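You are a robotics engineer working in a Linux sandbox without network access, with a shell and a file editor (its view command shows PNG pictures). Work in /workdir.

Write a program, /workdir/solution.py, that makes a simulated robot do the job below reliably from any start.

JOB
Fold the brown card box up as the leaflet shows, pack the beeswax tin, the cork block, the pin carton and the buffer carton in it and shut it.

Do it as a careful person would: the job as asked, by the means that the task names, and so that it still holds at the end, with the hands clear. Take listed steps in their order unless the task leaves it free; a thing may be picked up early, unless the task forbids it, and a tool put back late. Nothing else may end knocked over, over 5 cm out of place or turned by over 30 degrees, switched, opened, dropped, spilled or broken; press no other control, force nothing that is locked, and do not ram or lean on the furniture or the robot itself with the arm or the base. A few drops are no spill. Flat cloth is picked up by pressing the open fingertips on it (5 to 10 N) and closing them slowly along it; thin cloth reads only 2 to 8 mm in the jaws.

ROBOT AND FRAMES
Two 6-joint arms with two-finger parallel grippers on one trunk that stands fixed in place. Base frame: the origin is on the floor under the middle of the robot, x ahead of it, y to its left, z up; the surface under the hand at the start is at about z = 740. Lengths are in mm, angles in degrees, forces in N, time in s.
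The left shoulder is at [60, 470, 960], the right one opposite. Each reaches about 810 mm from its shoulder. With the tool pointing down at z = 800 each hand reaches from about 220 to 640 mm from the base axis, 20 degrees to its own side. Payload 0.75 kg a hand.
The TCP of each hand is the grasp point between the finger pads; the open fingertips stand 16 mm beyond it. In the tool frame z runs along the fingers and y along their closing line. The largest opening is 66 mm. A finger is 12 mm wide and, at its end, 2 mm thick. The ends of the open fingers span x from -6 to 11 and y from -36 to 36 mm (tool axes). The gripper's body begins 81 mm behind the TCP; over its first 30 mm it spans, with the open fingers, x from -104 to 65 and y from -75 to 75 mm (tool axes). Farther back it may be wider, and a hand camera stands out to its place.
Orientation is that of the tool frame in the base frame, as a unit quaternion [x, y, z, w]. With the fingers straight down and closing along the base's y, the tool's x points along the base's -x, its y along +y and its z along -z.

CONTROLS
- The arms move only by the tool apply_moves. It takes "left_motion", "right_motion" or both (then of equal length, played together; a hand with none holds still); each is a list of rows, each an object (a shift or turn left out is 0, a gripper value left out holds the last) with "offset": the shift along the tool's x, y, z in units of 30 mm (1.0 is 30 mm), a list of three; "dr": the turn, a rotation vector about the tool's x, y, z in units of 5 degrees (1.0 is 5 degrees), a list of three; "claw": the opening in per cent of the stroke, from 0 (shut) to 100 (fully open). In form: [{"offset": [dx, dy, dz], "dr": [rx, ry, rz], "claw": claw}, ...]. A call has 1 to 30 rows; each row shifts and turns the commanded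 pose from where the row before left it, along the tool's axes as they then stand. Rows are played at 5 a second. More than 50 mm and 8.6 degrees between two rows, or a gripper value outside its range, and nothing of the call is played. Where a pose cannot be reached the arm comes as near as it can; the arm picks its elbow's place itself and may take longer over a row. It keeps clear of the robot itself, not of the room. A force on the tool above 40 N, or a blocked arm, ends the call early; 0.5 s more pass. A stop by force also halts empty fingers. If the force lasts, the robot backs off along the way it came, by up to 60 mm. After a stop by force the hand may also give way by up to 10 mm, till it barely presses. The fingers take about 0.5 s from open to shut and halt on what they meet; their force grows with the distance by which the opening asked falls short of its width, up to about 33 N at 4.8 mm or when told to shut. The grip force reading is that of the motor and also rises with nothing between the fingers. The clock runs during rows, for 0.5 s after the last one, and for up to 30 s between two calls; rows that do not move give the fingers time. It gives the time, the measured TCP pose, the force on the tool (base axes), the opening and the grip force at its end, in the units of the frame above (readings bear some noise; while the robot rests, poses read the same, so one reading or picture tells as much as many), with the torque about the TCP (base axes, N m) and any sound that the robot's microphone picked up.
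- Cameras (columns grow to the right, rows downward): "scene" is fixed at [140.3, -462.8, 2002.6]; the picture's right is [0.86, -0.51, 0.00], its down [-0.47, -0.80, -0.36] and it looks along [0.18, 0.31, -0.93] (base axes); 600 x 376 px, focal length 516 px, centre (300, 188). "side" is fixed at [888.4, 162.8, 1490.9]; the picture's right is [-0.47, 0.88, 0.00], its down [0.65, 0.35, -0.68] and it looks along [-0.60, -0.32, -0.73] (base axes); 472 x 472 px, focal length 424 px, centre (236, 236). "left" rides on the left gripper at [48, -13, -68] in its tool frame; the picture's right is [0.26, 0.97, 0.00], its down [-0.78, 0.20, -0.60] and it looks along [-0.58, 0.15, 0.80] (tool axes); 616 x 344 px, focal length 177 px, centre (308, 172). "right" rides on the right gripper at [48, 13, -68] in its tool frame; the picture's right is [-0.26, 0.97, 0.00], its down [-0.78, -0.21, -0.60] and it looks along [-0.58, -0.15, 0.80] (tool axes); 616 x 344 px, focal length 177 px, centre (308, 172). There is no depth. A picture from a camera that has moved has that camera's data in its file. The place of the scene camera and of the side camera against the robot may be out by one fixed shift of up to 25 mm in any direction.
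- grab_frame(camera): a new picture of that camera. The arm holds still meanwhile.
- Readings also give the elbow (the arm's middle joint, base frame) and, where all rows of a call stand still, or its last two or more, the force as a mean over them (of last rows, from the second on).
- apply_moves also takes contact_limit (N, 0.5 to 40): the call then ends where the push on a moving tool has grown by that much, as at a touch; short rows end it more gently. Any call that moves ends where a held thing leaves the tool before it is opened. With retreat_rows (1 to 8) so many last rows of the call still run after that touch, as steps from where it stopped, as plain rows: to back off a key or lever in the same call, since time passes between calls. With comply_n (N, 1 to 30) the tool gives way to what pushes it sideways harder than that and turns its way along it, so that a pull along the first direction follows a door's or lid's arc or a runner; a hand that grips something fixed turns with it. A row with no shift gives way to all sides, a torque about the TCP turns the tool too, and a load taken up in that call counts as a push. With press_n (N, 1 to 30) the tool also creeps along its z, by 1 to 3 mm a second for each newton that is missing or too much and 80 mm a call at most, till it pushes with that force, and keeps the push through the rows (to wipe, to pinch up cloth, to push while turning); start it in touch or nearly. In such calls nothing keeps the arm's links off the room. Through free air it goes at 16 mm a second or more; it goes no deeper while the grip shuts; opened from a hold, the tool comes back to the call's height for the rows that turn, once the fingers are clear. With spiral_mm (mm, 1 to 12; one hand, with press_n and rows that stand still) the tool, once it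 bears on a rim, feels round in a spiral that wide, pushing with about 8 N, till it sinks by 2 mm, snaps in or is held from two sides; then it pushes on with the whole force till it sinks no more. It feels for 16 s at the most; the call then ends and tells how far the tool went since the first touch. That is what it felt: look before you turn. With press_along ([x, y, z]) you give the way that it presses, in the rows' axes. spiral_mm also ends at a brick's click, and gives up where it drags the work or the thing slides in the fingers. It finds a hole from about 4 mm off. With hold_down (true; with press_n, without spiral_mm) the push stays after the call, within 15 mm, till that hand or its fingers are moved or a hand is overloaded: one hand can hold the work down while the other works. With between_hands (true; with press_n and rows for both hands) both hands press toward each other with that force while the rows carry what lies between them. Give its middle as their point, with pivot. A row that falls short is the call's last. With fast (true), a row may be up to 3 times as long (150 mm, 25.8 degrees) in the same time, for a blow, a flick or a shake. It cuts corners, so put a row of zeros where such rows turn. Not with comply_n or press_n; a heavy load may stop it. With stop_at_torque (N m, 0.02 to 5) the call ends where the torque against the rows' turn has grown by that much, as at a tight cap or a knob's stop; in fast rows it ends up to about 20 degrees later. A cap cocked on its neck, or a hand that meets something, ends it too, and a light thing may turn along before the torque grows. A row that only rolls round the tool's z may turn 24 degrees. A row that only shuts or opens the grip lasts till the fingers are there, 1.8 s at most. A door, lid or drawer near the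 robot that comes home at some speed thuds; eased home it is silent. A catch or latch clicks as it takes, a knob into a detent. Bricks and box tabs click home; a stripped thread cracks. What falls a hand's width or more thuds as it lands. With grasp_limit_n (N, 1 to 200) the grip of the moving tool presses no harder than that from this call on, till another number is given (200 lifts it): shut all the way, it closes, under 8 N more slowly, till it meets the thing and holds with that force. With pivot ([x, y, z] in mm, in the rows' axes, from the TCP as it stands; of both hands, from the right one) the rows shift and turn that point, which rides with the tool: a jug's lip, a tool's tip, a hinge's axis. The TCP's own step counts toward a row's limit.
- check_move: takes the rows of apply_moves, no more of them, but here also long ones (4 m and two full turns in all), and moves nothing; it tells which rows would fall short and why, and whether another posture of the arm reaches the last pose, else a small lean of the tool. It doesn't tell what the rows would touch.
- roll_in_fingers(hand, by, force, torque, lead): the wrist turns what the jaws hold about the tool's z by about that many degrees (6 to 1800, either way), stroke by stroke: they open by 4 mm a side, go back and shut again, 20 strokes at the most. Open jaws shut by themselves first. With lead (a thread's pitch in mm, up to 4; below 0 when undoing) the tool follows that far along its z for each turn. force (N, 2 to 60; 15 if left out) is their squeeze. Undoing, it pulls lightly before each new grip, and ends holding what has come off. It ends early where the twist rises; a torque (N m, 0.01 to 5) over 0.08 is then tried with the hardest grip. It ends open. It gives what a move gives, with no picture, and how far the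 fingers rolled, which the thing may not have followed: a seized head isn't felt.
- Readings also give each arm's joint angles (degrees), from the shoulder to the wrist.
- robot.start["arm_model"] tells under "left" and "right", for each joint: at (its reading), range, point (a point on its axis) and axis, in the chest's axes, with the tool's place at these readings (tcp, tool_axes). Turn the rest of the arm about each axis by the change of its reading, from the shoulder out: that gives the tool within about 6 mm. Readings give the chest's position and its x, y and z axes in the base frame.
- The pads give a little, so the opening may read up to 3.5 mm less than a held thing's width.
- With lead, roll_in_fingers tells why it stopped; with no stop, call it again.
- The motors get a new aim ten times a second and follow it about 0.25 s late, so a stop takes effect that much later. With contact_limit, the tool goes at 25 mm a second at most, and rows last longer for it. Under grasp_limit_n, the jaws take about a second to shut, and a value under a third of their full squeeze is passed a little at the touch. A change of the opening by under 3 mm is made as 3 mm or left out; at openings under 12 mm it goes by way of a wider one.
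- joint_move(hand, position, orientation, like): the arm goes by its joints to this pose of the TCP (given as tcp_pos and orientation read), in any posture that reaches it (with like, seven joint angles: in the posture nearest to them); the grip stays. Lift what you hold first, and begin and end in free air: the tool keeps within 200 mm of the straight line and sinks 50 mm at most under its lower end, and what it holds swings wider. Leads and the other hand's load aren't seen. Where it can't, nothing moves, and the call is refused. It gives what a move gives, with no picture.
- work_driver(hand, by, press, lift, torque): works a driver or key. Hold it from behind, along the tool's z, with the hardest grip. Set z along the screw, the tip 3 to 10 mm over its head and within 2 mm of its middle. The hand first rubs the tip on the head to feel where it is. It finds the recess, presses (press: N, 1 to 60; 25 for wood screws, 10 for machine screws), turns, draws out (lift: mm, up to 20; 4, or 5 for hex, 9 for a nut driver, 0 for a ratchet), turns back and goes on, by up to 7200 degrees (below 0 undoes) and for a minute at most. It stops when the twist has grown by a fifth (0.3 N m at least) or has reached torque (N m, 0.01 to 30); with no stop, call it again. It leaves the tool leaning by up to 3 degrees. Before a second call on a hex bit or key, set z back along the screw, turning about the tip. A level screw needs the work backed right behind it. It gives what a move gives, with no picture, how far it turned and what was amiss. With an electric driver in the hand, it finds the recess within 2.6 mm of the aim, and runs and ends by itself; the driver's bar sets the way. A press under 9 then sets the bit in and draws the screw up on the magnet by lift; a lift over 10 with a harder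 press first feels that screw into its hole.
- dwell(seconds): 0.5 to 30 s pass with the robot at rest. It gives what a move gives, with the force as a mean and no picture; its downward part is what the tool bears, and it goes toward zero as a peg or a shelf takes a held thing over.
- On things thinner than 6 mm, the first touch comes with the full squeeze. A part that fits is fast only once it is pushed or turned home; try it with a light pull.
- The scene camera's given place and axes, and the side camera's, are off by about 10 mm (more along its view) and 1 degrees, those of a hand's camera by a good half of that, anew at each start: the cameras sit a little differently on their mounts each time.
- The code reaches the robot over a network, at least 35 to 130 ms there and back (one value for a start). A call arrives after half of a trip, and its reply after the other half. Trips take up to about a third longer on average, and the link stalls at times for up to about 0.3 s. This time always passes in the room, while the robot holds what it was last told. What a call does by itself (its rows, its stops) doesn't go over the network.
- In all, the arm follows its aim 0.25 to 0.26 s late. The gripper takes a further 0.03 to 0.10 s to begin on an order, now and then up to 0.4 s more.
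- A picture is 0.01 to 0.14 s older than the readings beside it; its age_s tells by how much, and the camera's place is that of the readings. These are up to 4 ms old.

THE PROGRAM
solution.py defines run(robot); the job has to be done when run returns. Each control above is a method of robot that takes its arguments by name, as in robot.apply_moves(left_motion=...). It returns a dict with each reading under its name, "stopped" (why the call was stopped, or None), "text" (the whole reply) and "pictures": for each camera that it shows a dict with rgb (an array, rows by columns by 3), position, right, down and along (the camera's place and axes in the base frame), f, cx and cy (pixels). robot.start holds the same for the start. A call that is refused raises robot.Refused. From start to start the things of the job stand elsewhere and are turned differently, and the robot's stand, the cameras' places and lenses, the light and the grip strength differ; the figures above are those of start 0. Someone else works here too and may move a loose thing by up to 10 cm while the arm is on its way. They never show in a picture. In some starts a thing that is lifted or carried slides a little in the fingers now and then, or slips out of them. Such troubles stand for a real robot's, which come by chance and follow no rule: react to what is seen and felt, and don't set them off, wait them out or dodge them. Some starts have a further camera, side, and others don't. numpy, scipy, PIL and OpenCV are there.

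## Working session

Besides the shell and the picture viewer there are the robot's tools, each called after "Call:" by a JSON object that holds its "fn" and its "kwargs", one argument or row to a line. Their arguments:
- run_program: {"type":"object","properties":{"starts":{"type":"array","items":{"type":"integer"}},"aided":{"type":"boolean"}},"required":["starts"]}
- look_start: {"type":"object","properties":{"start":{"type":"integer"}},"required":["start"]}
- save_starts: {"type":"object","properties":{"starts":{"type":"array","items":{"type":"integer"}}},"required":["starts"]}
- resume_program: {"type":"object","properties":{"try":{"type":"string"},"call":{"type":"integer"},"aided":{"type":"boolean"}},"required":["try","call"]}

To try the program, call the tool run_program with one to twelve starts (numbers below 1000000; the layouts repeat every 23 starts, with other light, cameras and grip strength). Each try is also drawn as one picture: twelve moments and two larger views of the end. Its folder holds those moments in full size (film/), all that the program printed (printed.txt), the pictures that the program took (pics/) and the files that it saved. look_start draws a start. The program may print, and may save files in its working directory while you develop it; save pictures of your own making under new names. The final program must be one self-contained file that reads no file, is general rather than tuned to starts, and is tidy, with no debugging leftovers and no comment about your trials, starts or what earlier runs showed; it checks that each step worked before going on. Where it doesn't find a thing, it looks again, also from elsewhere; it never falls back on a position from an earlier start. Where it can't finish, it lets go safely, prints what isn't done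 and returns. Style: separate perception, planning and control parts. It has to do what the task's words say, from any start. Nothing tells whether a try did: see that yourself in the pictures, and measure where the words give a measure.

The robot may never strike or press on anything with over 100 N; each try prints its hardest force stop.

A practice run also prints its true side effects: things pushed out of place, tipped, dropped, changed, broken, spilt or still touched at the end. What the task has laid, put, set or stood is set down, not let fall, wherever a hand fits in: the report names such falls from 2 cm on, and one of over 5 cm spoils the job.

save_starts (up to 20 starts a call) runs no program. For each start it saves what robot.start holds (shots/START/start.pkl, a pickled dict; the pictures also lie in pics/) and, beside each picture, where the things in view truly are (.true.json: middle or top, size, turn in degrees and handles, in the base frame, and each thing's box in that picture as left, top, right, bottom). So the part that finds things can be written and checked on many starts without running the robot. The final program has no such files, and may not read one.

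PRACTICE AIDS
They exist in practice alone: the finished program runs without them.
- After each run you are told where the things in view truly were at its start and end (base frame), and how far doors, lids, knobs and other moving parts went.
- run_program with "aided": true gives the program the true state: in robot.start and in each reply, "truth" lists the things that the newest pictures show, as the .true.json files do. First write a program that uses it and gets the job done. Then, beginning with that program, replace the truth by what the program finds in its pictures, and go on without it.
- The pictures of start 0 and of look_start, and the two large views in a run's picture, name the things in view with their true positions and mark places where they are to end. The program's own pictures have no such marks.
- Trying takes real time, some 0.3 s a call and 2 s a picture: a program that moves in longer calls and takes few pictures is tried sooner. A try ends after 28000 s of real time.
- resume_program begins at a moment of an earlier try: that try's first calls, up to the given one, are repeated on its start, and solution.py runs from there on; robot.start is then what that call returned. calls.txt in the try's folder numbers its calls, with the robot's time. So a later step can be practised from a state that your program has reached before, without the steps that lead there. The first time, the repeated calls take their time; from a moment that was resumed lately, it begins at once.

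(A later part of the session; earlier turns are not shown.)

```bash
cd /workdir; cat > solution.py <<'E'
import numpy as np, json, pickle
from scipy.spatial.transform import Rotation as Rot
from PIL import Image
def unit(v):
    v=np.asarray(v,float); return v/np.linalg.norm(v)
def frame(z,y):
    z=unit(z); y=np.asarray(y,float); y=unit(y-z*(y@z)); return np.column_stack([np.cross(y,z),y,z])
class A:
    def __init__(s,robot):
        s.r=robot; s.last=robot.start
        s.cmd={h:s.pose(h) for h in('left','right')}
    def pose(s,h):
        return np.array(s.last[h+'_tcp_pos']),Rot.from_quat(s.last[h+'_orientation']).as_matrix()
    def rows(s,p0,R0,p1,R1,step=40,ang=8,claw=None):
        rv=Rot.from_matrix(R0.T@R1).as_rotvec()
        n=int(max(1,np.ceil(np.linalg.norm(p1-p0)/step),np.ceil(np.degrees(np.linalg.norm(rv))/ang)))
        out=[];R=R0
        for i in range(n):
            row={'offset':list(R.T@(p1-p0)/n/30),'dr':list(np.degrees(rv)/n/5)}
            if claw is not None: row['claw']=claw
            out.append(row); R=R@Rot.from_rotvec(rv/n).as_matrix()
        return out
    def go(s,h,p,R,**k):
        p=np.array(p,float)
        kw={x:k.pop(x) for x in list(k) if x not in('step','ang','claw')}
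        rows=s.rows(*s.cmd[h],p,R,**k)
        s.last=s.r.apply_moves(**{h+'_motion':rows},**kw)
        s.cmd[h]=(p,R)
        q,Q=s.pose(h)
        print(h,'t',s.last['time'],'to',p,'err',np.round(q-p,1),np.round(np.degrees(Rot.from_matrix(Q@R.T).as_rotvec()),1),s.last[h+'_wrist_force'],s.last['stopped'],list(s.last.get('pictures',{})), s.last[h+'_joint angles'])
def run(robot):
    a=A(robot)
    D=frame([0,0,-1],[0,1,0])
    a.go('left',[330,200,1000],D)
    print(a.last['text'])
    a.go('left',[330,200,1000],D)
    a.go('left',[330,200,1000],D)
    a.go('right',[420,-120,960],frame([0.3,0,-1],[0,1,0]))
    r=robot.grab_frame(camera='right'); print(r['text'], list(r))
    print(r.get('truth'))
    a.go('right',[560,-130,900],frame([0.3,0,-1],[0,1,0]))
    robot.grab_frame(camera='right')
    a.go('right',[560,-30,900],frame([0.3,0,-1],[0,1,0]))
    robot.grab_frame(camera='right')
    a.go('right',[560,60,900],frame([0.3,0,-1],[0,1,0]))
    robot.grab_frame(camera='right')
    a.go('right',[400,-100,900],frame([-0.4,0,-1],[0,1,0]))
    robot.grab_frame(camera='right')
    a.go('right',[400,-300,1000],D,claw=0)
    robot.grab_frame(camera='right')
    robot.grab_frame(camera='side')
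    robot.grab_frame(camera='scene')
E
```

```text
(no output)
```

Call:
{"fn": "run_program", "kwargs": {
  "starts": [0],
  "aided": true
}}

```text
start 0: the program ran to its end; ended at 12 s after 17 calls; force stops 0; side effects: none; picture: runs/003_start0/film.png
truly, at the start (base frame, mm): brown card box middle [328.0, -99.0, 741.0], turned -83.0 degrees; beeswax tin middle [407.0, 185.0, 758.0], turned -88.0 degrees; brown card box inside top [329.0, -99.0, 743.0], turned -83.0 degrees; cork block middle [324.0, 183.0, 758.0], turned -80.0 degrees; pin carton middle [322.0, -381.0, 758.0], turned 95.0 degrees; buffer carton middle [404.0, -366.0, 758.0], turned 106.0 degrees; brown card box right back ear middle [424.0, -216.0, 741.0], turned to 0.0 degrees (shut 90.0, open 0.0); brown card box right side middle [342.0, -226.0, 741.0], turned to 0.0 degrees (shut 90.0, open 0.0); spare goods board middle [369.0, -373.0, 744.0], turned 100.0 degrees; brown card box right lid wing middle [504.0, -197.0, 741.0], turned to 0.0 degrees (shut 90.0, open 0.0); brown card box right front ear middle [257.0, -236.0, 741.0], turned to -0.0 degrees (shut 90.0, open 0.0); brown card box back wall middle [410.0, -89.0, 741.0], turned to -0.0 degrees (shut 90.0, open 0.0); brown card box left side middle [313.0, 29.0, 741.0], turned to 0.0 degrees (shut 90.0, open 0.0); brown card box left front ear middle [228.0, 19.0, 741.0], turned to -0.0 degrees (shut 90.0, open 0.0); brown card box lid middle [488.0, -80.0, 741.0], turned to -0.0 degrees (shut 90.0, open 0.0); brown card box front wall middle [245.0, -108.0, 741.0], turned to -0.0 degrees (shut 90.0, open 0.0)
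truly, at the end (base frame, mm): brown card box middle [328.0, -99.0, 741.0], turned -83.0 degrees; beeswax tin middle [407.0, 185.0, 758.0], turned -88.0 degrees; brown card box inside top [329.0, -99.0, 743.0], turned -83.0 degrees; cork block middle [324.0, 183.0, 758.0], turned -80.0 degrees; pin carton middle [322.0, -381.0, 758.0], turned 95.0 degrees; buffer carton middle [404.0, -366.0, 758.0], turned 106.0 degrees; finish goods board middle [359.0, 184.0, 744.0], turned -88.0 degrees; spare goods board middle [369.0, -373.0, 744.0], turned 100.0 degrees; brown card box left side middle [313.0, 29.0, 741.0], turned to 0.0 degrees (shut 90.0, open 0.0); brown card box left back ear middle [395.0, 38.0, 741.0], turned to 0.0 degrees (shut 90.0, open 0.0); brown card box left front ear middle [228.0, 19.0, 741.0], turned to -0.0 degrees (shut 90.0, open 0.0); brown card box right side middle [342.0, -226.0, 741.0], turned to 0.0 degrees (shut 90.0, open 0.0); brown card box right back ear middle [424.0, -216.0, 741.0], turned to 0.0 degrees (shut 90.0, open 0.0); brown card box left lid wing middle [477.0, 37.0, 741.0], turned to 0.0 degrees (shut 90.0, open 0.0); brown card box right front ear middle [257.0, -236.0, 741.0], turned to -0.0 degrees (shut 90.0, open 0.0); brown card box right lid wing middle [504.0, -197.0, 741.0], turned to 0.0 degrees (shut 90.0, open 0.0)
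truly, parts that move: brown card box right back ear turns from 90 (shut) to 0 (open) degrees: 0 at the start, 0 to 0 on the way, 0 at the end; brown card box right side turns from 90 (shut) to 0 (open) degrees: 0 at the start, 0 to 0 on the way, 0 at the end; brown card box right lid wing turns from 90 (shut) to 0 (open) degrees: 0 at the start, 0 to 0 on the way, 0 at the end; brown card box right front ear turns from 90 (shut) to 0 (open) degrees: -0 at the start, -0 to -0 on the way, -0 at the end; brown card box back wall turns from 90 (shut) to 0 (open) degrees: -0 at the start, -0 to -0 on the way, -0 at the end; brown card box left side turns from 90 (shut) to 0 (open) degrees: 0 at the start, 0 to 0 on the way, 0 at the end; brown card box left front ear turns from 90 (shut) to 0 (open) degrees: -0 at the start, -0 to -0 on the way, -0 at the end; brown card box lid turns from 90 (shut) to 0 (open) degrees: -0 at the start, -0 to -0 on the way, -0 at the end
oves': 'turns', 'axis': [0.11, -0.99, 0.0], 'pivot': [432.0, -87.0, 741.0], 'now': -0.0, 'shut_open': [90.0, 0.0]}, {'name': 'brown card box right back ear', 'centre': [424.0, -216.0, 741.0], 'handles': [[442.0, -210.0, 741.0]], 'moves': 'turns', 'axis': [0.11, -0.99, 0.0], 'pivot': [400.0, -220.0, 741.0], 'now': 0.0, 'shut_open': [90.0, 0.0]}, {'name': 'brown card box right lid wing', 'centre': [504.0, -197.0, 741.0], 'handles': [[515.0, -207.0, 741.0]], 'moves': 'turns', 'axis': [-0.99, -0.11, 0.0], 'pivot': [500.0, -182.0, 741.0], 'now': 0.0, 'shut_open': [90.0, 0.0]}, {'name': 'brown card box right side', 'centre': [342.0, -226.0, 741.0], 'moves': 'turns', 'axis': [-0.99, -0.11, 0.0], 'pivot': [340.0, -205.0, 741.0], 'now': 0.0, 'shut_open': [90.0, 0.0]}, {'name': 'finish goods board', 'centre': [359.0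, 184.0, 744.0], 'size': [120.0, 180.0, 9.0], 'yaw': -88.0, 'tilt': 0, 'foot_top_z': [740.0, 749.0]}, {'name': 'brown card box lid flap', 'centre': [561.0, -72.0, 741.0], 'handles': [[571.0, -71.0, 741.0]], 'moves': 'turns', 'axis': [0.11, -0.99, 0.0], 'pivot': [544.0, -74.0, 741.0], 'now': 0.0, 'shut_open': [90.0, 0.0]}, {'name': 'brown card box left back ear', 'centre': [395.0, 38.0, 741.0], 'handles': [[414.0, 31.0, 741.0]], 'moves': 'turns', 'axis': [0.11, -0.99, 0.0], 'pivot': [371.0, 36.0, 741.0], 'now': 0.0, 'shut_open': [90.0, 0.0]}, {'name': 'brown card box front wall', 'centre': [245.0, -108.0, 741.0], 'moves': 'turns', 'axis': [-0.11, 0.99, 0.0], 'pivot': [267.0, -106.0, 741.0], 'now': -0.0, 'shut_open': [90.0, 0.0]}, {'name': 'brown card box left lid wing', 'centre': [477.0, 37.0, 741.0], 'handles': [[486.0, 49.0, 741.0]], 'moves': 'turns', 'axis': [0.99, 0.11, 0.0], 'pivot': [476.0, 21.0, 741.0], 'now': 0.0, 'shut_open': [90.0, 0.0]}]
right t 6.1 to [ 560. -130.  900.] err [-1.7 -2.4 -1.8] [-0.3 -0.1 -0.3] [-4.7, -4.1, -0.2] None [] [37.6, 46.3, 0.0, 50.4, -11.1, 70.5, 40.3]
right t 7.2 to [560. -30. 900.] err [ -2.  -48.6  -3.6] [-0.5  0.3  0.2] [-3.3, -3.0, 0.9] None [] [41.6, 63.2, 0.0, 17.9, -11.0, 86.8, 40.8]
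right t 8.2 to [560.  60. 900.] err [  -0.7 -137.6   -1.1] [-0.1  0.   0.2] [-2.7, -3.4, 0.5] None [] [41.6, 63.7, 0.0, 16.6, -11.1, 87.2, 40.7]
right t 10.2 to [ 400. -100.  900.] err [   1.9 -139.6   -6.2] [-0.5  0.1 -0.3] [3.5, 2.0, -1.9] None [] [29.1, 29.3, 0.0, 82.9, 10.2, 87.4, 27.1]
right t 12.0 to [ 400. -300. 1000.] err [  -1.7 -137.2   -5.2] [ 0.5  0.7 -0.3] [3.5, 1.4, 0.7] None [] [5.3, -1.8, 0.0, 104.8, 0.5, 77.7, 5.4]
```

```bash
cd /workdir; ls runs/003_start0 runs/003_start0/*/ ; cut -c1-400 runs/003_start0/printed.txt; cat runs/003_start0/calls.txt | cut -c1-300
```

```text
runs/003_start0:
calls.txt
film
film.png
pics
printed.txt
solution.py

runs/003_start0/film/:
00_0s.png
01_0s.png
02_6s.png
03_6s.png
04_6s.png
05_12s.png
06_12s.png
07_12s.png
08_12s.png
09_12s.png
10_12s.png
11_12s.png

runs/003_start0/pics/:
000_left.json
000_left.png
000_right.json
000_right.png
000_scene.json
000_scene.png
000_side.json
000_side.png
005_right.json
005_right.png
008_right.json
008_right.png
010_right.json
010_right.png
012_right.json
012_right.png
014_right.json
014_right.png
017_right.json
017_right.png
018_side.json
018_side.png
019_scene.json
019_scene.png
left t 1.4 to [ 330.  200. 1000.] err [-0.6 -1.5 -2.1] [0.3 0.6 0.3] [2.6, -3.6, 0.3] None [] [45.1, 5.8, 0.0, 94.7, 0.2, 80.2, 45.4]
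time: 1.4
left_tcp_pos: [329.4, 198.5, 997.9]
left_orientation: [-0.003, 1.0, 0.003, -0.005]
left_wrist_force: [2.6, -3.6, 0.3]
left_moment: [0.07, 0.06, -0.02]
left_grip_width: 66.0
left_grasp_force: 0.0
left_joint angles: [45.1, 5.8, 0.0, 94.7, 0.2, 80.2, 45.4]
left_elbow: [123.0, 406.1, 1251.9]
right_tcp_pos: [398.5, -281.0, 967.7]
right_orientation: [-0.002, 1.0, -0.004, -0.005]
right_wrist_force: [0.5, 0.9, 0.3]
right_moment: [-0.08, 0.06, -0.01]
right_grip_width: 66.0
right_grasp_force: 0.1
right_joint angles: [29.2, 8.1, 0.0, 97.5, -0.1, 75.1, 29.0]
right_elbow: [149.0, -420.1, 1249.1]
left joints allow a turn about the tool's z of: [220.0, -130.0]
chest position: [-0.2, 0.1, 960.1]
chest axes: [[1.0, 0.0, 0.0], [0.0, 1.0, 0.0], [0.0, 0.0, 1.0]]
left t 2.2 to [ 330.  200. 1000.] err [-1.3 -1.1 -2.7] [0.3 0.6 0.3] [2.6, -3.2, 0.5] None [] [45.1, 5.7, 0.0, 94.9, 0.3, 80.0, 45.4]
left t 3.0 to [ 330.  200. 1000.] err [-1.4 -1.  -2.7] [0.3 0.6 0.3] [2.8, -3.2, 0.2] None [] [45.1, 5.7, 0.0, 94.9, 0.3, 80.0, 45.4]
right t 4.6 to [ 420. -120.  960.] err [-2.9 -1.6  0.2] [-0.5  0.3 -0.1] [-2.6, -3.8, -0.2] None [] [49.3, 22.1, 0.0, 80.1, -13.6, 67.8, 53.2]
taken ['stopped', 'text', 'taken', 'truth', 'pictures']
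[{'name': 'brown card box', 'centre': [328.0, -99.0, 741.0], 'size': [213.0, 123.0, 3.0], 'yaw': -83.0, 'tilt': 0, 'foot_top_z': [740.0, 743.0]}, {'name': 'beeswax tin', 'centre': [407.0, 185.0, 758.0], 'size': [51.0, 51.0, 18.0], 'yaw': -88.0, 'tilt': 0, 'foot_top_z': [749.0, 767.0]}, {'name': 'brown card box inside', 'top': [329.0, -99.0, 743.0], 'size': [186.0, 86.0], 'yaw': -83.0}, {'name': 'c
right t 6.1 to [ 560. -130.  900.] err [-1.7 -2.4 -1.8] [-0.3 -0.1 -0.3] [-4.7, -4.1, -0.2] None [] [37.6, 46.3, 0.0, 50.4, -11.1, 70.5, 40.3]
right t 7.2 to [560. -30. 900.] err [ -2.  -48.6  -3.6] [-0.5  0.3  0.2] [-3.3, -3.0, 0.9] None [] [41.6, 63.2, 0.0, 17.9, -11.0, 86.8, 40.8]
right t 8.2 to [560.  60. 900.] err [  -0.7 -137.6   -1.1] [-0.1  0.   0.2] [-2.7, -3.4, 0.5] None [] [41.6, 63.7, 0.0, 16.6, -11.1, 87.2, 40.7]
right t 10.2 to [ 400. -100.  900.] err [   1.9 -139.6   -6.2] [-0.5  0.1 -0.3] [3.5, 2.0, -1.9] None [] [29.1, 29.3, 0.0, 82.9, 10.2, 87.4, 27.1]
right t 12.0 to [ 400. -300. 1000.] err [  -1.7 -137.2   -5.2] [ 0.5  0.7 -0.3] [3.5, 1.4, 0.7] None [] [5.3, -1.8, 0.0, 104.8, 0.5, 77.7, 5.4]
1 1.4 s apply_moves
2 2.2 s apply_moves
3 3.0 s apply_moves
4 4.6 s apply_moves
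5 4.7 s grab_frame
6 6.1 s apply_moves
7 6.2 s grab_frame
8 7.2 s apply_moves
9 7.3 s grab_frame
10 8.2 s apply_moves
11 8.2 s grab_frame
12 10.2 s apply_moves
13 10.2 s grab_frame
14 12.0 s apply_moves
15 12.1 s grab_frame
16 12.2 s grab_frame
17 12.3 s grab_frame
```

```bash
cd /workdir; python3 -c "
import cv2,numpy as np
P='runs/003_start0/pics/'
ims=[cv2.imread(P+f'{n:03d}_right.png') for n in (5,8,10,12,14,17)]
cv2.imwrite('v/a.png',np.vstack([np.hstack(ims[i*2:i*2+2]) for i in range(3)]))
"
```

```text
(no output)
```

View /workdir/v/a.png

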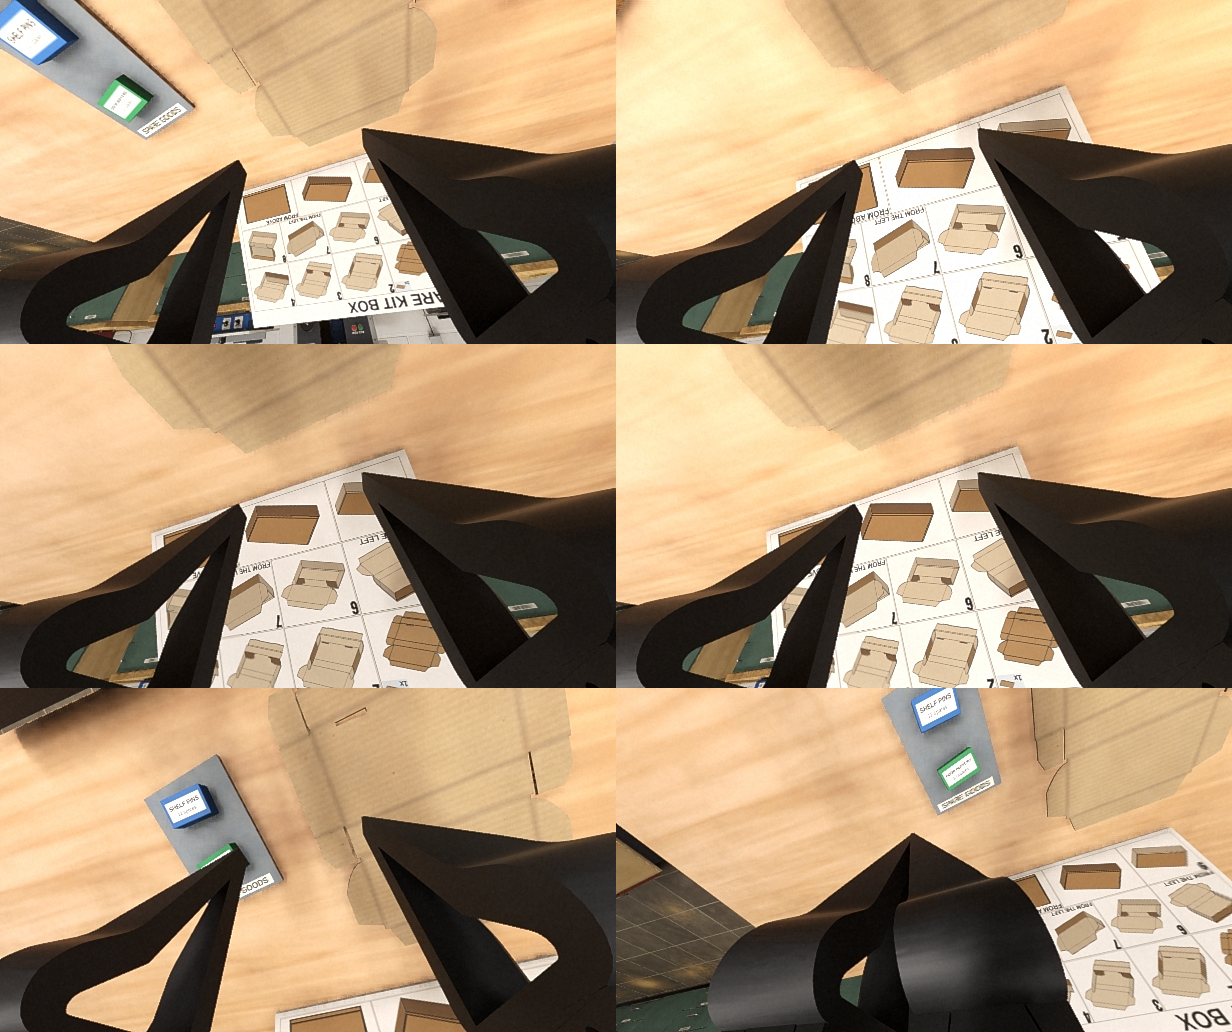

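```bash
cd /workdir; python3 -c "
import cv2,numpy as np
P='runs/003_start0/pics/'
a=cv2.imread(P+'008_right.png')[80:344,180:520][::-1,::-1]
b=cv2.imread(P+'012_right.png')[80:344,150:490][::-1,::-1]
cv2.imwrite('v/a.png',cv2.resize(np.hstack([a,b]),None,fx=2.8,fy=2.8,interpolation=cv2.INTER_CUBIC))
a=cv2.imread('shots/12/pics/000_side.png')[0:250,250:472]
b=cv2.imread('shots/19/pics/000_scene.png')[0:210,300:540]
a=cv2.resize(a,None,fx=4,fy=4,interpolation=cv2.INTER_CUBIC); b=cv2.resize(b,(1143,1000),interpolation=cv2.INTER_CUBIC)
cv2.imwrite('v/b.png',np.hstack([a,b]))
"
```

```text
(no output)
```

View /workdir/v/a.png

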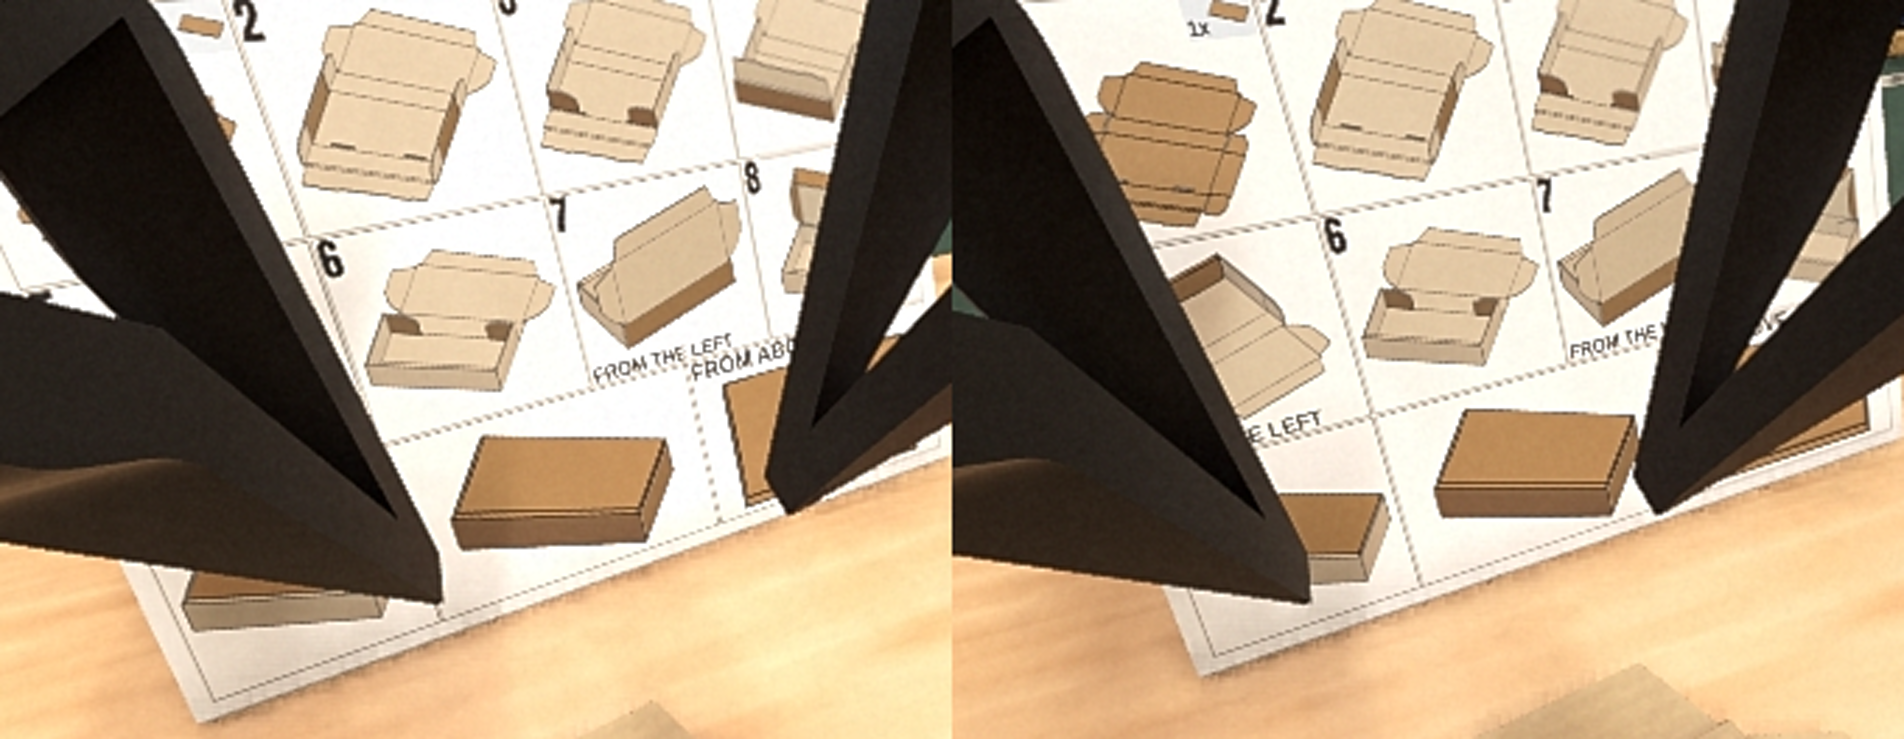

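View /workdir/v/b.png

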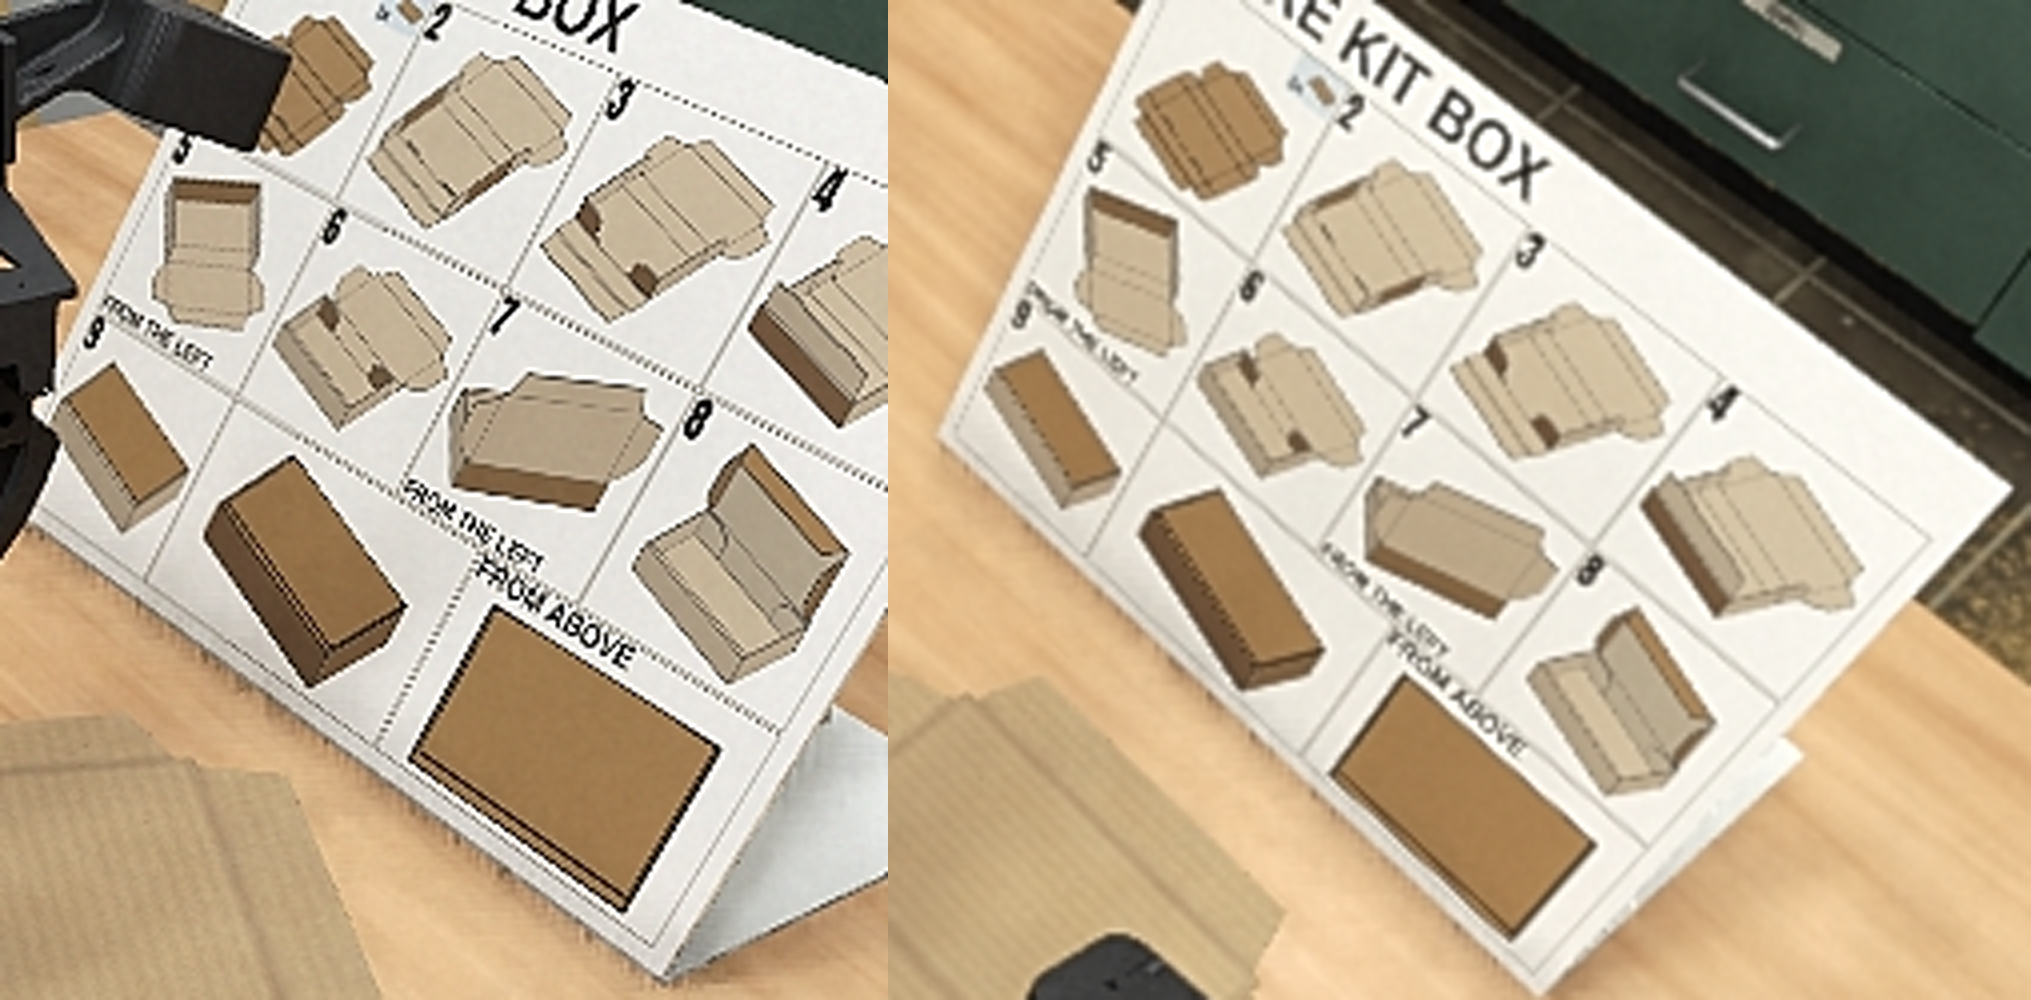

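```bash
cd /workdir; cat > dev.py <<'E'
import numpy as np, json, pickle
from scipy.spatial.transform import Rotation as Rot
np.set_printoptions(precision=1,suppress=True,linewidth=200)
H=('left','right')
def unit(v):
    v=np.asarray(v,float); return v/np.linalg.norm(v)
def frame(z,y):
    z=unit(z); y=np.asarray(y,float); y=unit(y-z*(y@z)); return np.column_stack([np.cross(y,z),y,z])
def rotz(d): return Rot.from_euler('z',d,degrees=True).as_matrix()
def roty(d): return Rot.from_euler('y',d,degrees=True).as_matrix()
def rotx(d): return Rot.from_euler('x',d,degrees=True).as_matrix()
D=frame([0,0,-1],[0,1,0])
SHORT={'left side':'LS','right side':'RS','left front ear':'LFE','right front ear':'RFE','left back ear':'LBE','right back ear':'RBE','front wall':'FW','wall top':'WT','inner wall':'IW','back wall':'BW','lid':'LID','lid flap':'FLAP','left lid wing':'LW','right lid wing':'RW'}
class A:
    def __init__(s,robot):
        s.r=robot; s.last=robot.start; s.T={}; s.n=0
        s.cmd={h:s.pose(h) for h in H}
        s.upd(s.last)
    def upd(s,r):
        s.now={t['name']:t for t in r.get('truth',[])}
        s.T.update(s.now)
    def state(s):
        b=s.now.get('brown card box')
        o='box %s yaw %s tilt %s '%(b['centre'],b['yaw']+90,b['tilt']) if b else ''
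        return o+' '.join('%s=%g'%(v,s.now['brown card box '+k]['now']) for k,v in SHORT.items() if 'brown card box '+k in s.now)
    def box(s):
        b=s.T['brown card box']; return np.array([b['centre'][0],b['centre'][1],740.]),rotz(b['yaw']+90)
    def pose(s,h):
        return np.array(s.last[h+'_tcp_pos']),Rot.from_quat(s.last[h+'_orientation']).as_matrix()
    def count(s,p0,R0,p1,R1,step,ang):
        return int(max(1,np.ceil(np.linalg.norm(p1-p0)/step),np.ceil(np.degrees(Rot.from_matrix(R0.T@R1).magnitude())/ang)))
    def rows(s,p0,R0,p1,R1,n,claw=None):
        rv=Rot.from_matrix(R0.T@R1).as_rotvec()
        out=[];R=R0
        for i in range(n):
            row={'offset':[float(v) for v in R.T@(p1-p0)/n/30],'dr':[float(v) for v in np.degrees(rv)/n/5]}
            if claw is not None: row['claw']=claw
            out.append(row); R=R@Rot.from_rotvec(rv/n).as_matrix()
        return out
    def go(s,left=None,right=None,step=40,ang=8,tag='',**kw):
        """each target: (tip position, R[, claw]); tip = TCP+16 z"""
        tg={h:t for h,t in zip(H,(left,right)) if t is not None}
        goal={h:(np.array(t[0],float)-16*t[1][:,2],t[1]) for h,t in tg.items()}
        n=max(s.count(*s.cmd[h],*goal[h],step,ang) for h in tg)
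        rows={h:s.rows(*s.cmd[h],*goal[h],n,tg[h][2] if len(tg[h])>2 else None) for h in tg}
        for i in range(0,n,30):
            s.last=s.r.apply_moves(**{h+'_motion':rows[h][i:i+30] for h in tg},**kw); s.n+=1
        s.upd(s.last)
        o='#%d %s t%.1f'%(s.n,tag,s.last['time'])
        for h in tg:
            s.cmd[h]=goal[h]
            q,Q=s.pose(h); p,R=goal[h]
            tip=q+16*Q[:,2]
            o+=' %s tip%s err%s F%s w%.0f'%(h[0],tip,tip-tg[h][0],np.array(s.last[h+'_wrist_force']),s.last[h+'_grip_width'])
            if s.last['stopped']: s.cmd[h]=(q,Q)
        extra=[l for l in s.last['text'].split('\n') if not l.startswith(('left','right','time','chest'))]
        print(o,'|',s.state(),s.last['stopped'] or '',*extra)
    def pic(s,*cams):
        for c in cams:
            r=s.r.grab_frame(camera=c); s.upd(r); s.n+=1
            print('#%d pic'%s.n,c,s.state())
        return r['pictures'][c]
E
cat > solution.py <<'E'
import sys; sys.path.insert(0,'/workdir')
from dev import *
def run(robot):
    a=A(robot)
    # right camera looks along +y at the left gripper
    cam=frame([-0.58,-0.15,0.80],[-0.78,-0.21,-0.60])
    Rw=frame([0,1,0],[0,0,-1])@rotz(-90)
    Rr=Rw@cam.T
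    print(Rr)
    Rr=frame([0,0.6,-0.8],[-1,0,0])
    a.go(left=([350,130,900],D,100),right=([350,-130,850],Rr,100))
    a.pic('right','left','scene','side')
    a.go(left=([350,130,900],D,0)); a.go(left=([350,130,900],D,0))
    a.pic('right','left')
    a.go(left=([350,130,900],rotz(-90)@D,0))
    a.pic('right')
    a.go(left=([350,130,900],rotz(-90)@D,100));a.go(left=([350,130,900],rotz(-90)@D,100))
    a.pic('right','left')
    a.go(left=([350,130,900],rotz(-90)@D,50));a.go(left=([350,130,900],rotz(-90)@D,50))
    a.pic('left')
E
```

```text
(no output)
```

Call:
{"fn": "run_program", "kwargs": {
  "starts": [18],
  "aided": true
}}

```text
start 18: the program ran to its end; ended at 13 s after 18 calls; force stops 0; side effects: none; picture: runs/004_start18/film.png
truly, at the start (base frame, mm): brown card box middle [319.0, -54.0, 741.0], turned -85.0 degrees; beeswax tin middle [325.0, 183.0, 758.0], turned 134.0 degrees; brown card box inside top [321.0, -54.0, 743.0], turned -85.0 degrees; cork block middle [385.0, 240.0, 758.0], turned 142.0 degrees; pin carton middle [312.0, -390.0, 758.0], turned 54.0 degrees; buffer carton middle [384.0, -433.0, 758.0], turned 65.0 degrees; brown card box left side middle [308.0, 74.0, 741.0], turned to 0.0 degrees (shut 90.0, open 0.0); brown card box left back ear middle [391.0, 80.0, 741.0], turned to 0.0 degrees (shut 90.0, open 0.0); brown card box left front ear middle [223.0, 67.0, 741.0], turned to -0.0 degrees (shut 90.0, open 0.0); finish goods board middle [360.0, 216.0, 744.0], turned 134.0 degrees; brown card box right side middle [330.0, -182.0, 741.0], turned to 0.0 degrees (shut 90.0, open 0.0); brown card box left lid wing middle [473.0, 77.0, 741.0], turned to 0.0 degrees (shut 90.0, open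 0.0); brown card box back wall middle [402.0, -47.0, 741.0], turned to -0.0 degrees (shut 90.0, open 0.0); brown card box right back ear middle [412.0, -174.0, 741.0], turned to 0.0 degrees (shut 90.0, open 0.0); brown card box right front ear middle [245.0, -188.0, 741.0], turned to -0.0 degrees (shut 90.0, open 0.0); brown card box front wall middle [236.0, -61.0, 741.0], turned to -0.0 degrees (shut 90.0, open 0.0)
truly, at the end (base frame, mm): brown card box middle [319.0, -54.0, 741.0], turned -85.0 degrees; beeswax tin middle [325.0, 183.0, 758.0], turned 134.0 degrees; brown card box inside top [321.0, -54.0, 743.0], turned -85.0 degrees; cork block middle [385.0, 240.0, 758.0], turned 142.0 degrees; pin carton middle [312.0, -390.0, 758.0], turned 54.0 degrees; buffer carton middle [384.0, -433.0, 758.0], turned 65.0 degrees; brown card box right side middle [330.0, -182.0, 741.0], turned to 0.0 degrees (shut 90.0, open 0.0); brown card box right back ear middle [412.0, -174.0, 741.0], turned to 0.0 degrees (shut 90.0, open 0.0); brown card box back wall middle [402.0, -47.0, 741.0], turned to -0.0 degrees (shut 90.0, open 0.0); brown card box right front ear middle [245.0, -188.0, 741.0], turned to -0.0 degrees (shut 90.0, open 0.0); brown card box left back ear middle [391.0, 80.0, 741.0], turned to 0.0 degrees (shut 90.0, open 0.0); brown card box left side middle [308.0, 74.0, 741.0], turned to 0.0 degrees (shut 90.0, open 0.0); brown card box front wall middle [236.0, -61.0, 741.0], turned to -0.0 degrees (shut 90.0, open 0.0); brown card box right lid wing middle [492.0, -158.0, 741.0], turned to 0.0 degrees (shut 90.0, open 0.0); finish goods board middle [360.0, 216.0, 744.0], turned 134.0 degrees; brown card box wall top middle [211.0, -63.0, 741.0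], turned to -0.0 degrees (shut 90.0, open 0.0)
truly, parts that move: brown card box left side turns from 90 (shut) to 0 (open) degrees: 0 at the start, 0 to 0 on the way, 0 at the end; brown card box left back ear turns from 90 (shut) to 0 (open) degrees: 0 at the start, 0 to 0 on the way, 0 at the end; brown card box left front ear turns from 90 (shut) to 0 (open) degrees: -0 at the start, -0 to -0 on the way, -0 at the end; brown card box right side turns from 90 (shut) to 0 (open) degrees: 0 at the start, 0 to 0 on the way, 0 at the end; brown card box left lid wing turns from 90 (shut) to 0 (open) degrees: 0 at the start, 0 to 0 on the way, 0 at the end; brown card box back wall turns from 90 (shut) to 0 (open) degrees: -0 at the start, -0 to -0 on the way, -0 at the end; brown card box right back ear turns from 90 (shut) to 0 (open) degrees: 0 at the start, 0 to 0 on the way, 0 at the end; brown card box right front ear turns from 90 (shut) to 0 (open) degrees: -0 at the start, -0 to -0 on the way, -0 at the end
 l tip[349.4 128.9 897.4] err[-0.6 -1.1 -2.6] F[ 2.2 -2.6  0.3] w66 r tip[ 350.5 -128.7  854.3] err[0.5 1.3 4.3] F[-1.3 -0.5  1.3] w66 | box [319.0, -54.0, 741.0] yaw 5.0 tilt 0 LS=0 RS=0 RFE=-0 LBE=0 RBE=0 FW=-0 WT=-0 BW=-0 RW=0 
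#2 pic right box [319.0, -54.0, 741.0] yaw 5.0 tilt 0 LS=0 RS=0 RFE=-0 LBE=0 RBE=0 FW=-0 WT=-0 BW=-0 RW=0
#3 pic left box [319.0, -54.0, 741.0] yaw 5.0 tilt 0 LS=0 RS=0 RFE=-0 LBE=0 RBE=0 FW=-0 WT=-0 BW=-0 RW=0
#4 pic scene box [319.0, -54.0, 741.0] yaw 5.0 tilt 0 LS=0 RS=0 RFE=-0 LBE=0 RBE=0 FW=-0 WT=-0 BW=-0 RW=0
#5 pic side box [319.0, -54.0, 741.0] yaw 5.0 tilt 0 LS=0 RS=0 RFE=-0 LBE=0 RBE=0 FW=-0 WT=-0 BW=-0 RW=0
#6  t4.7 l tip[350.2 129.7 897.2] err[ 0.2 -0.3 -2.8] F[ 1.7 -2.5  1. ] w0 | box [319.0, -54.0, 741.0] yaw 5.0 tilt 0 LS=0 RS=0 RFE=-0 LBE=0 RBE=0 FW=-0 WT=-0 BW=-0 RW=0 
#7  t5.5 l tip[350.2 129.8 897.3] err[ 0.2 -0.2 -2.7] F[ 2.1 -2.4 -0.4] w0 | box [319.0, -54.0, 741.0] yaw 5.0 tilt 0 LS=0 RS=0 RFE=-0 LBE=0 RBE=0 FW=-0 WT=-0 BW=-0 RW=0 
#8 pic right box [319.0, -54.0, 741.0] yaw 5.0 tilt 0 LS=0 RS=0 RFE=-0 LBE=0 RBE=0 FW=-0 WT=-0 BW=-0 RW=0
#9 pic left box [319.0, -54.0, 741.0] yaw 5.0 tilt 0 LS=0 RS=0 RFE=-0 LBE=0 RBE=0 FW=-0 WT=-0 BW=-0 RW=0
#10  t8.7 l tip[349.7 129.9 896.7] err[-0.3 -0.1 -3.3] F[ 0.2 -1.6 -0.7] w0 | box [319.0, -54.0, 741.0] yaw 5.0 tilt 0 LS=0 RS=0 RFE=-0 LBE=0 RBE=0 FW=-0 WT=-0 BW=-0 RW=0 
#11 pic right box [319.0, -54.0, 741.0] yaw 5.0 tilt 0 LS=0 RS=0 RFE=-0 LBE=0 RBE=0 FW=-0 WT=-0 BW=-0 RW=0
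#12  t10.0 l tip[349.4 129.8 896.9] err[-0.6 -0.2 -3.1] F[ 0.6 -1.2  0.2] w66 | box [319.0, -54.0, 741.0] yaw 5.0 tilt 0 LS=0 RS=0 RFE=-0 LBE=0 RBE=0 FW=-0 WT=-0 BW=-0 RW=0 
#13  t10.8 l tip[349.4 129.8 897. ] err[-0.6 -0.2 -3. ] F[ 0.  -1.1 -0.8] w66 | box [319.0, -54.0, 741.0] yaw 5.0 tilt 0 LS=0 RS=0 RFE=-0 LBE=0 RBE=0 FW=-0 WT=-0 BW=-0 RW=0 
#14 pic right box [319.0, -54.0, 741.0] yaw 5.0 tilt 0 LS=0 RS=0 RFE=-0 LBE=0 RBE=0 FW=-0 WT=-0 BW=-0 RW=0
#15 pic left box [319.0, -54.0, 741.0] yaw 5.0 tilt 0 LS=0 RS=0 RFE=-0 LBE=0 RBE=0 FW=-0 WT=-0 BW=-0 RW=0
#16  t11.9 l tip[350.  130.3 897. ] err[ 0.   0.3 -3. ] F[ 0.9 -1.  -0.6] w33 | box [319.0, -54.0, 741.0] yaw 5.0 tilt 0 LS=0 RS=0 RFE=-0 LBE=0 RBE=0 FW=-0 WT=-0 BW=-0 RW=0 
#17  t12.7 l tip[350.  130.3 897.1] err[ 0.   0.3 -2.9] F[ 0.6 -1.5 -0.3] w33 | box [319.0, -54.0, 741.0] yaw 5.0 tilt 0 LS=0 RS=0 RFE=-0 LBE=0 RBE=0 FW=-0 WT=-0 BW=-0 RW=0 
#18 pic left box [319.0, -54.0, 741.0] yaw 5.0 tilt 0 LS=0 RS=0 RFE=-0 LBE=0 RBE=0 FW=-0 WT=-0 BW=-0 RW=0
```

```bash
cd /workdir; cat > mont.py <<'E'
import sys,cv2,glob,numpy as np
# usage: mont.py run out cols scale name... ; name = prefix of pic e.g. 003_right or index list
run=sorted(glob.glob('runs/%s*'%sys.argv[1]))[-1]; cols=int(sys.argv[2]); sc=float(sys.argv[3])
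fs=[]
for n in sys.argv[4:]:
    crop=None
    if '@' in n: n,c=n.split('@'); crop=[int(v) for v in c.split(',')]
    for f in sorted(glob.glob(f'{run}/pics/{n}*.png')+glob.glob(f'{run}/{n}*.png')): fs.append((f,crop))
ims=[]
for f,crop in fs:
    im=cv2.imread(f)
    if crop: im=im[crop[1]:crop[3],crop[0]:crop[2]]
    im=cv2.resize(im,None,fx=sc,fy=sc,interpolation=cv2.INTER_CUBIC if sc>1 else cv2.INTER_AREA)
    cv2.putText(im,f.split('/')[-1][:-4],(3,14),0,0.5,(0,0,255),1); ims.append(im)
h=max(i.shape[0] for i in ims); w=max(i.shape[1] for i in ims)
ims=[cv2.copyMakeBorder(i,0,h-i.shape[0],0,w-i.shape[1],0) for i in ims]
while len(ims)%cols: ims.append(np.zeros_like(ims[0]))
cv2.imwrite('v/a.png',np.vstack([np.hstack(ims[i:i+cols]) for i in range(0,len(ims),cols)])); print(len(fs),'pics')
E
ls runs/004_start18/pics/*.png | xargs -n1 basename | tr '\n' ' '; python3 mont.py 004 2 1 '00[1-9]_right' '01?_right' '01?_left'
```

```text
000_left.png 000_right.png 000_scene.png 000_side.png 002_right.png 003_left.png 004_scene.png 005_side.png 008_right.png 009_left.png 012_right.png 015_right.png 016_left.png 019_left.png 6 pics
```

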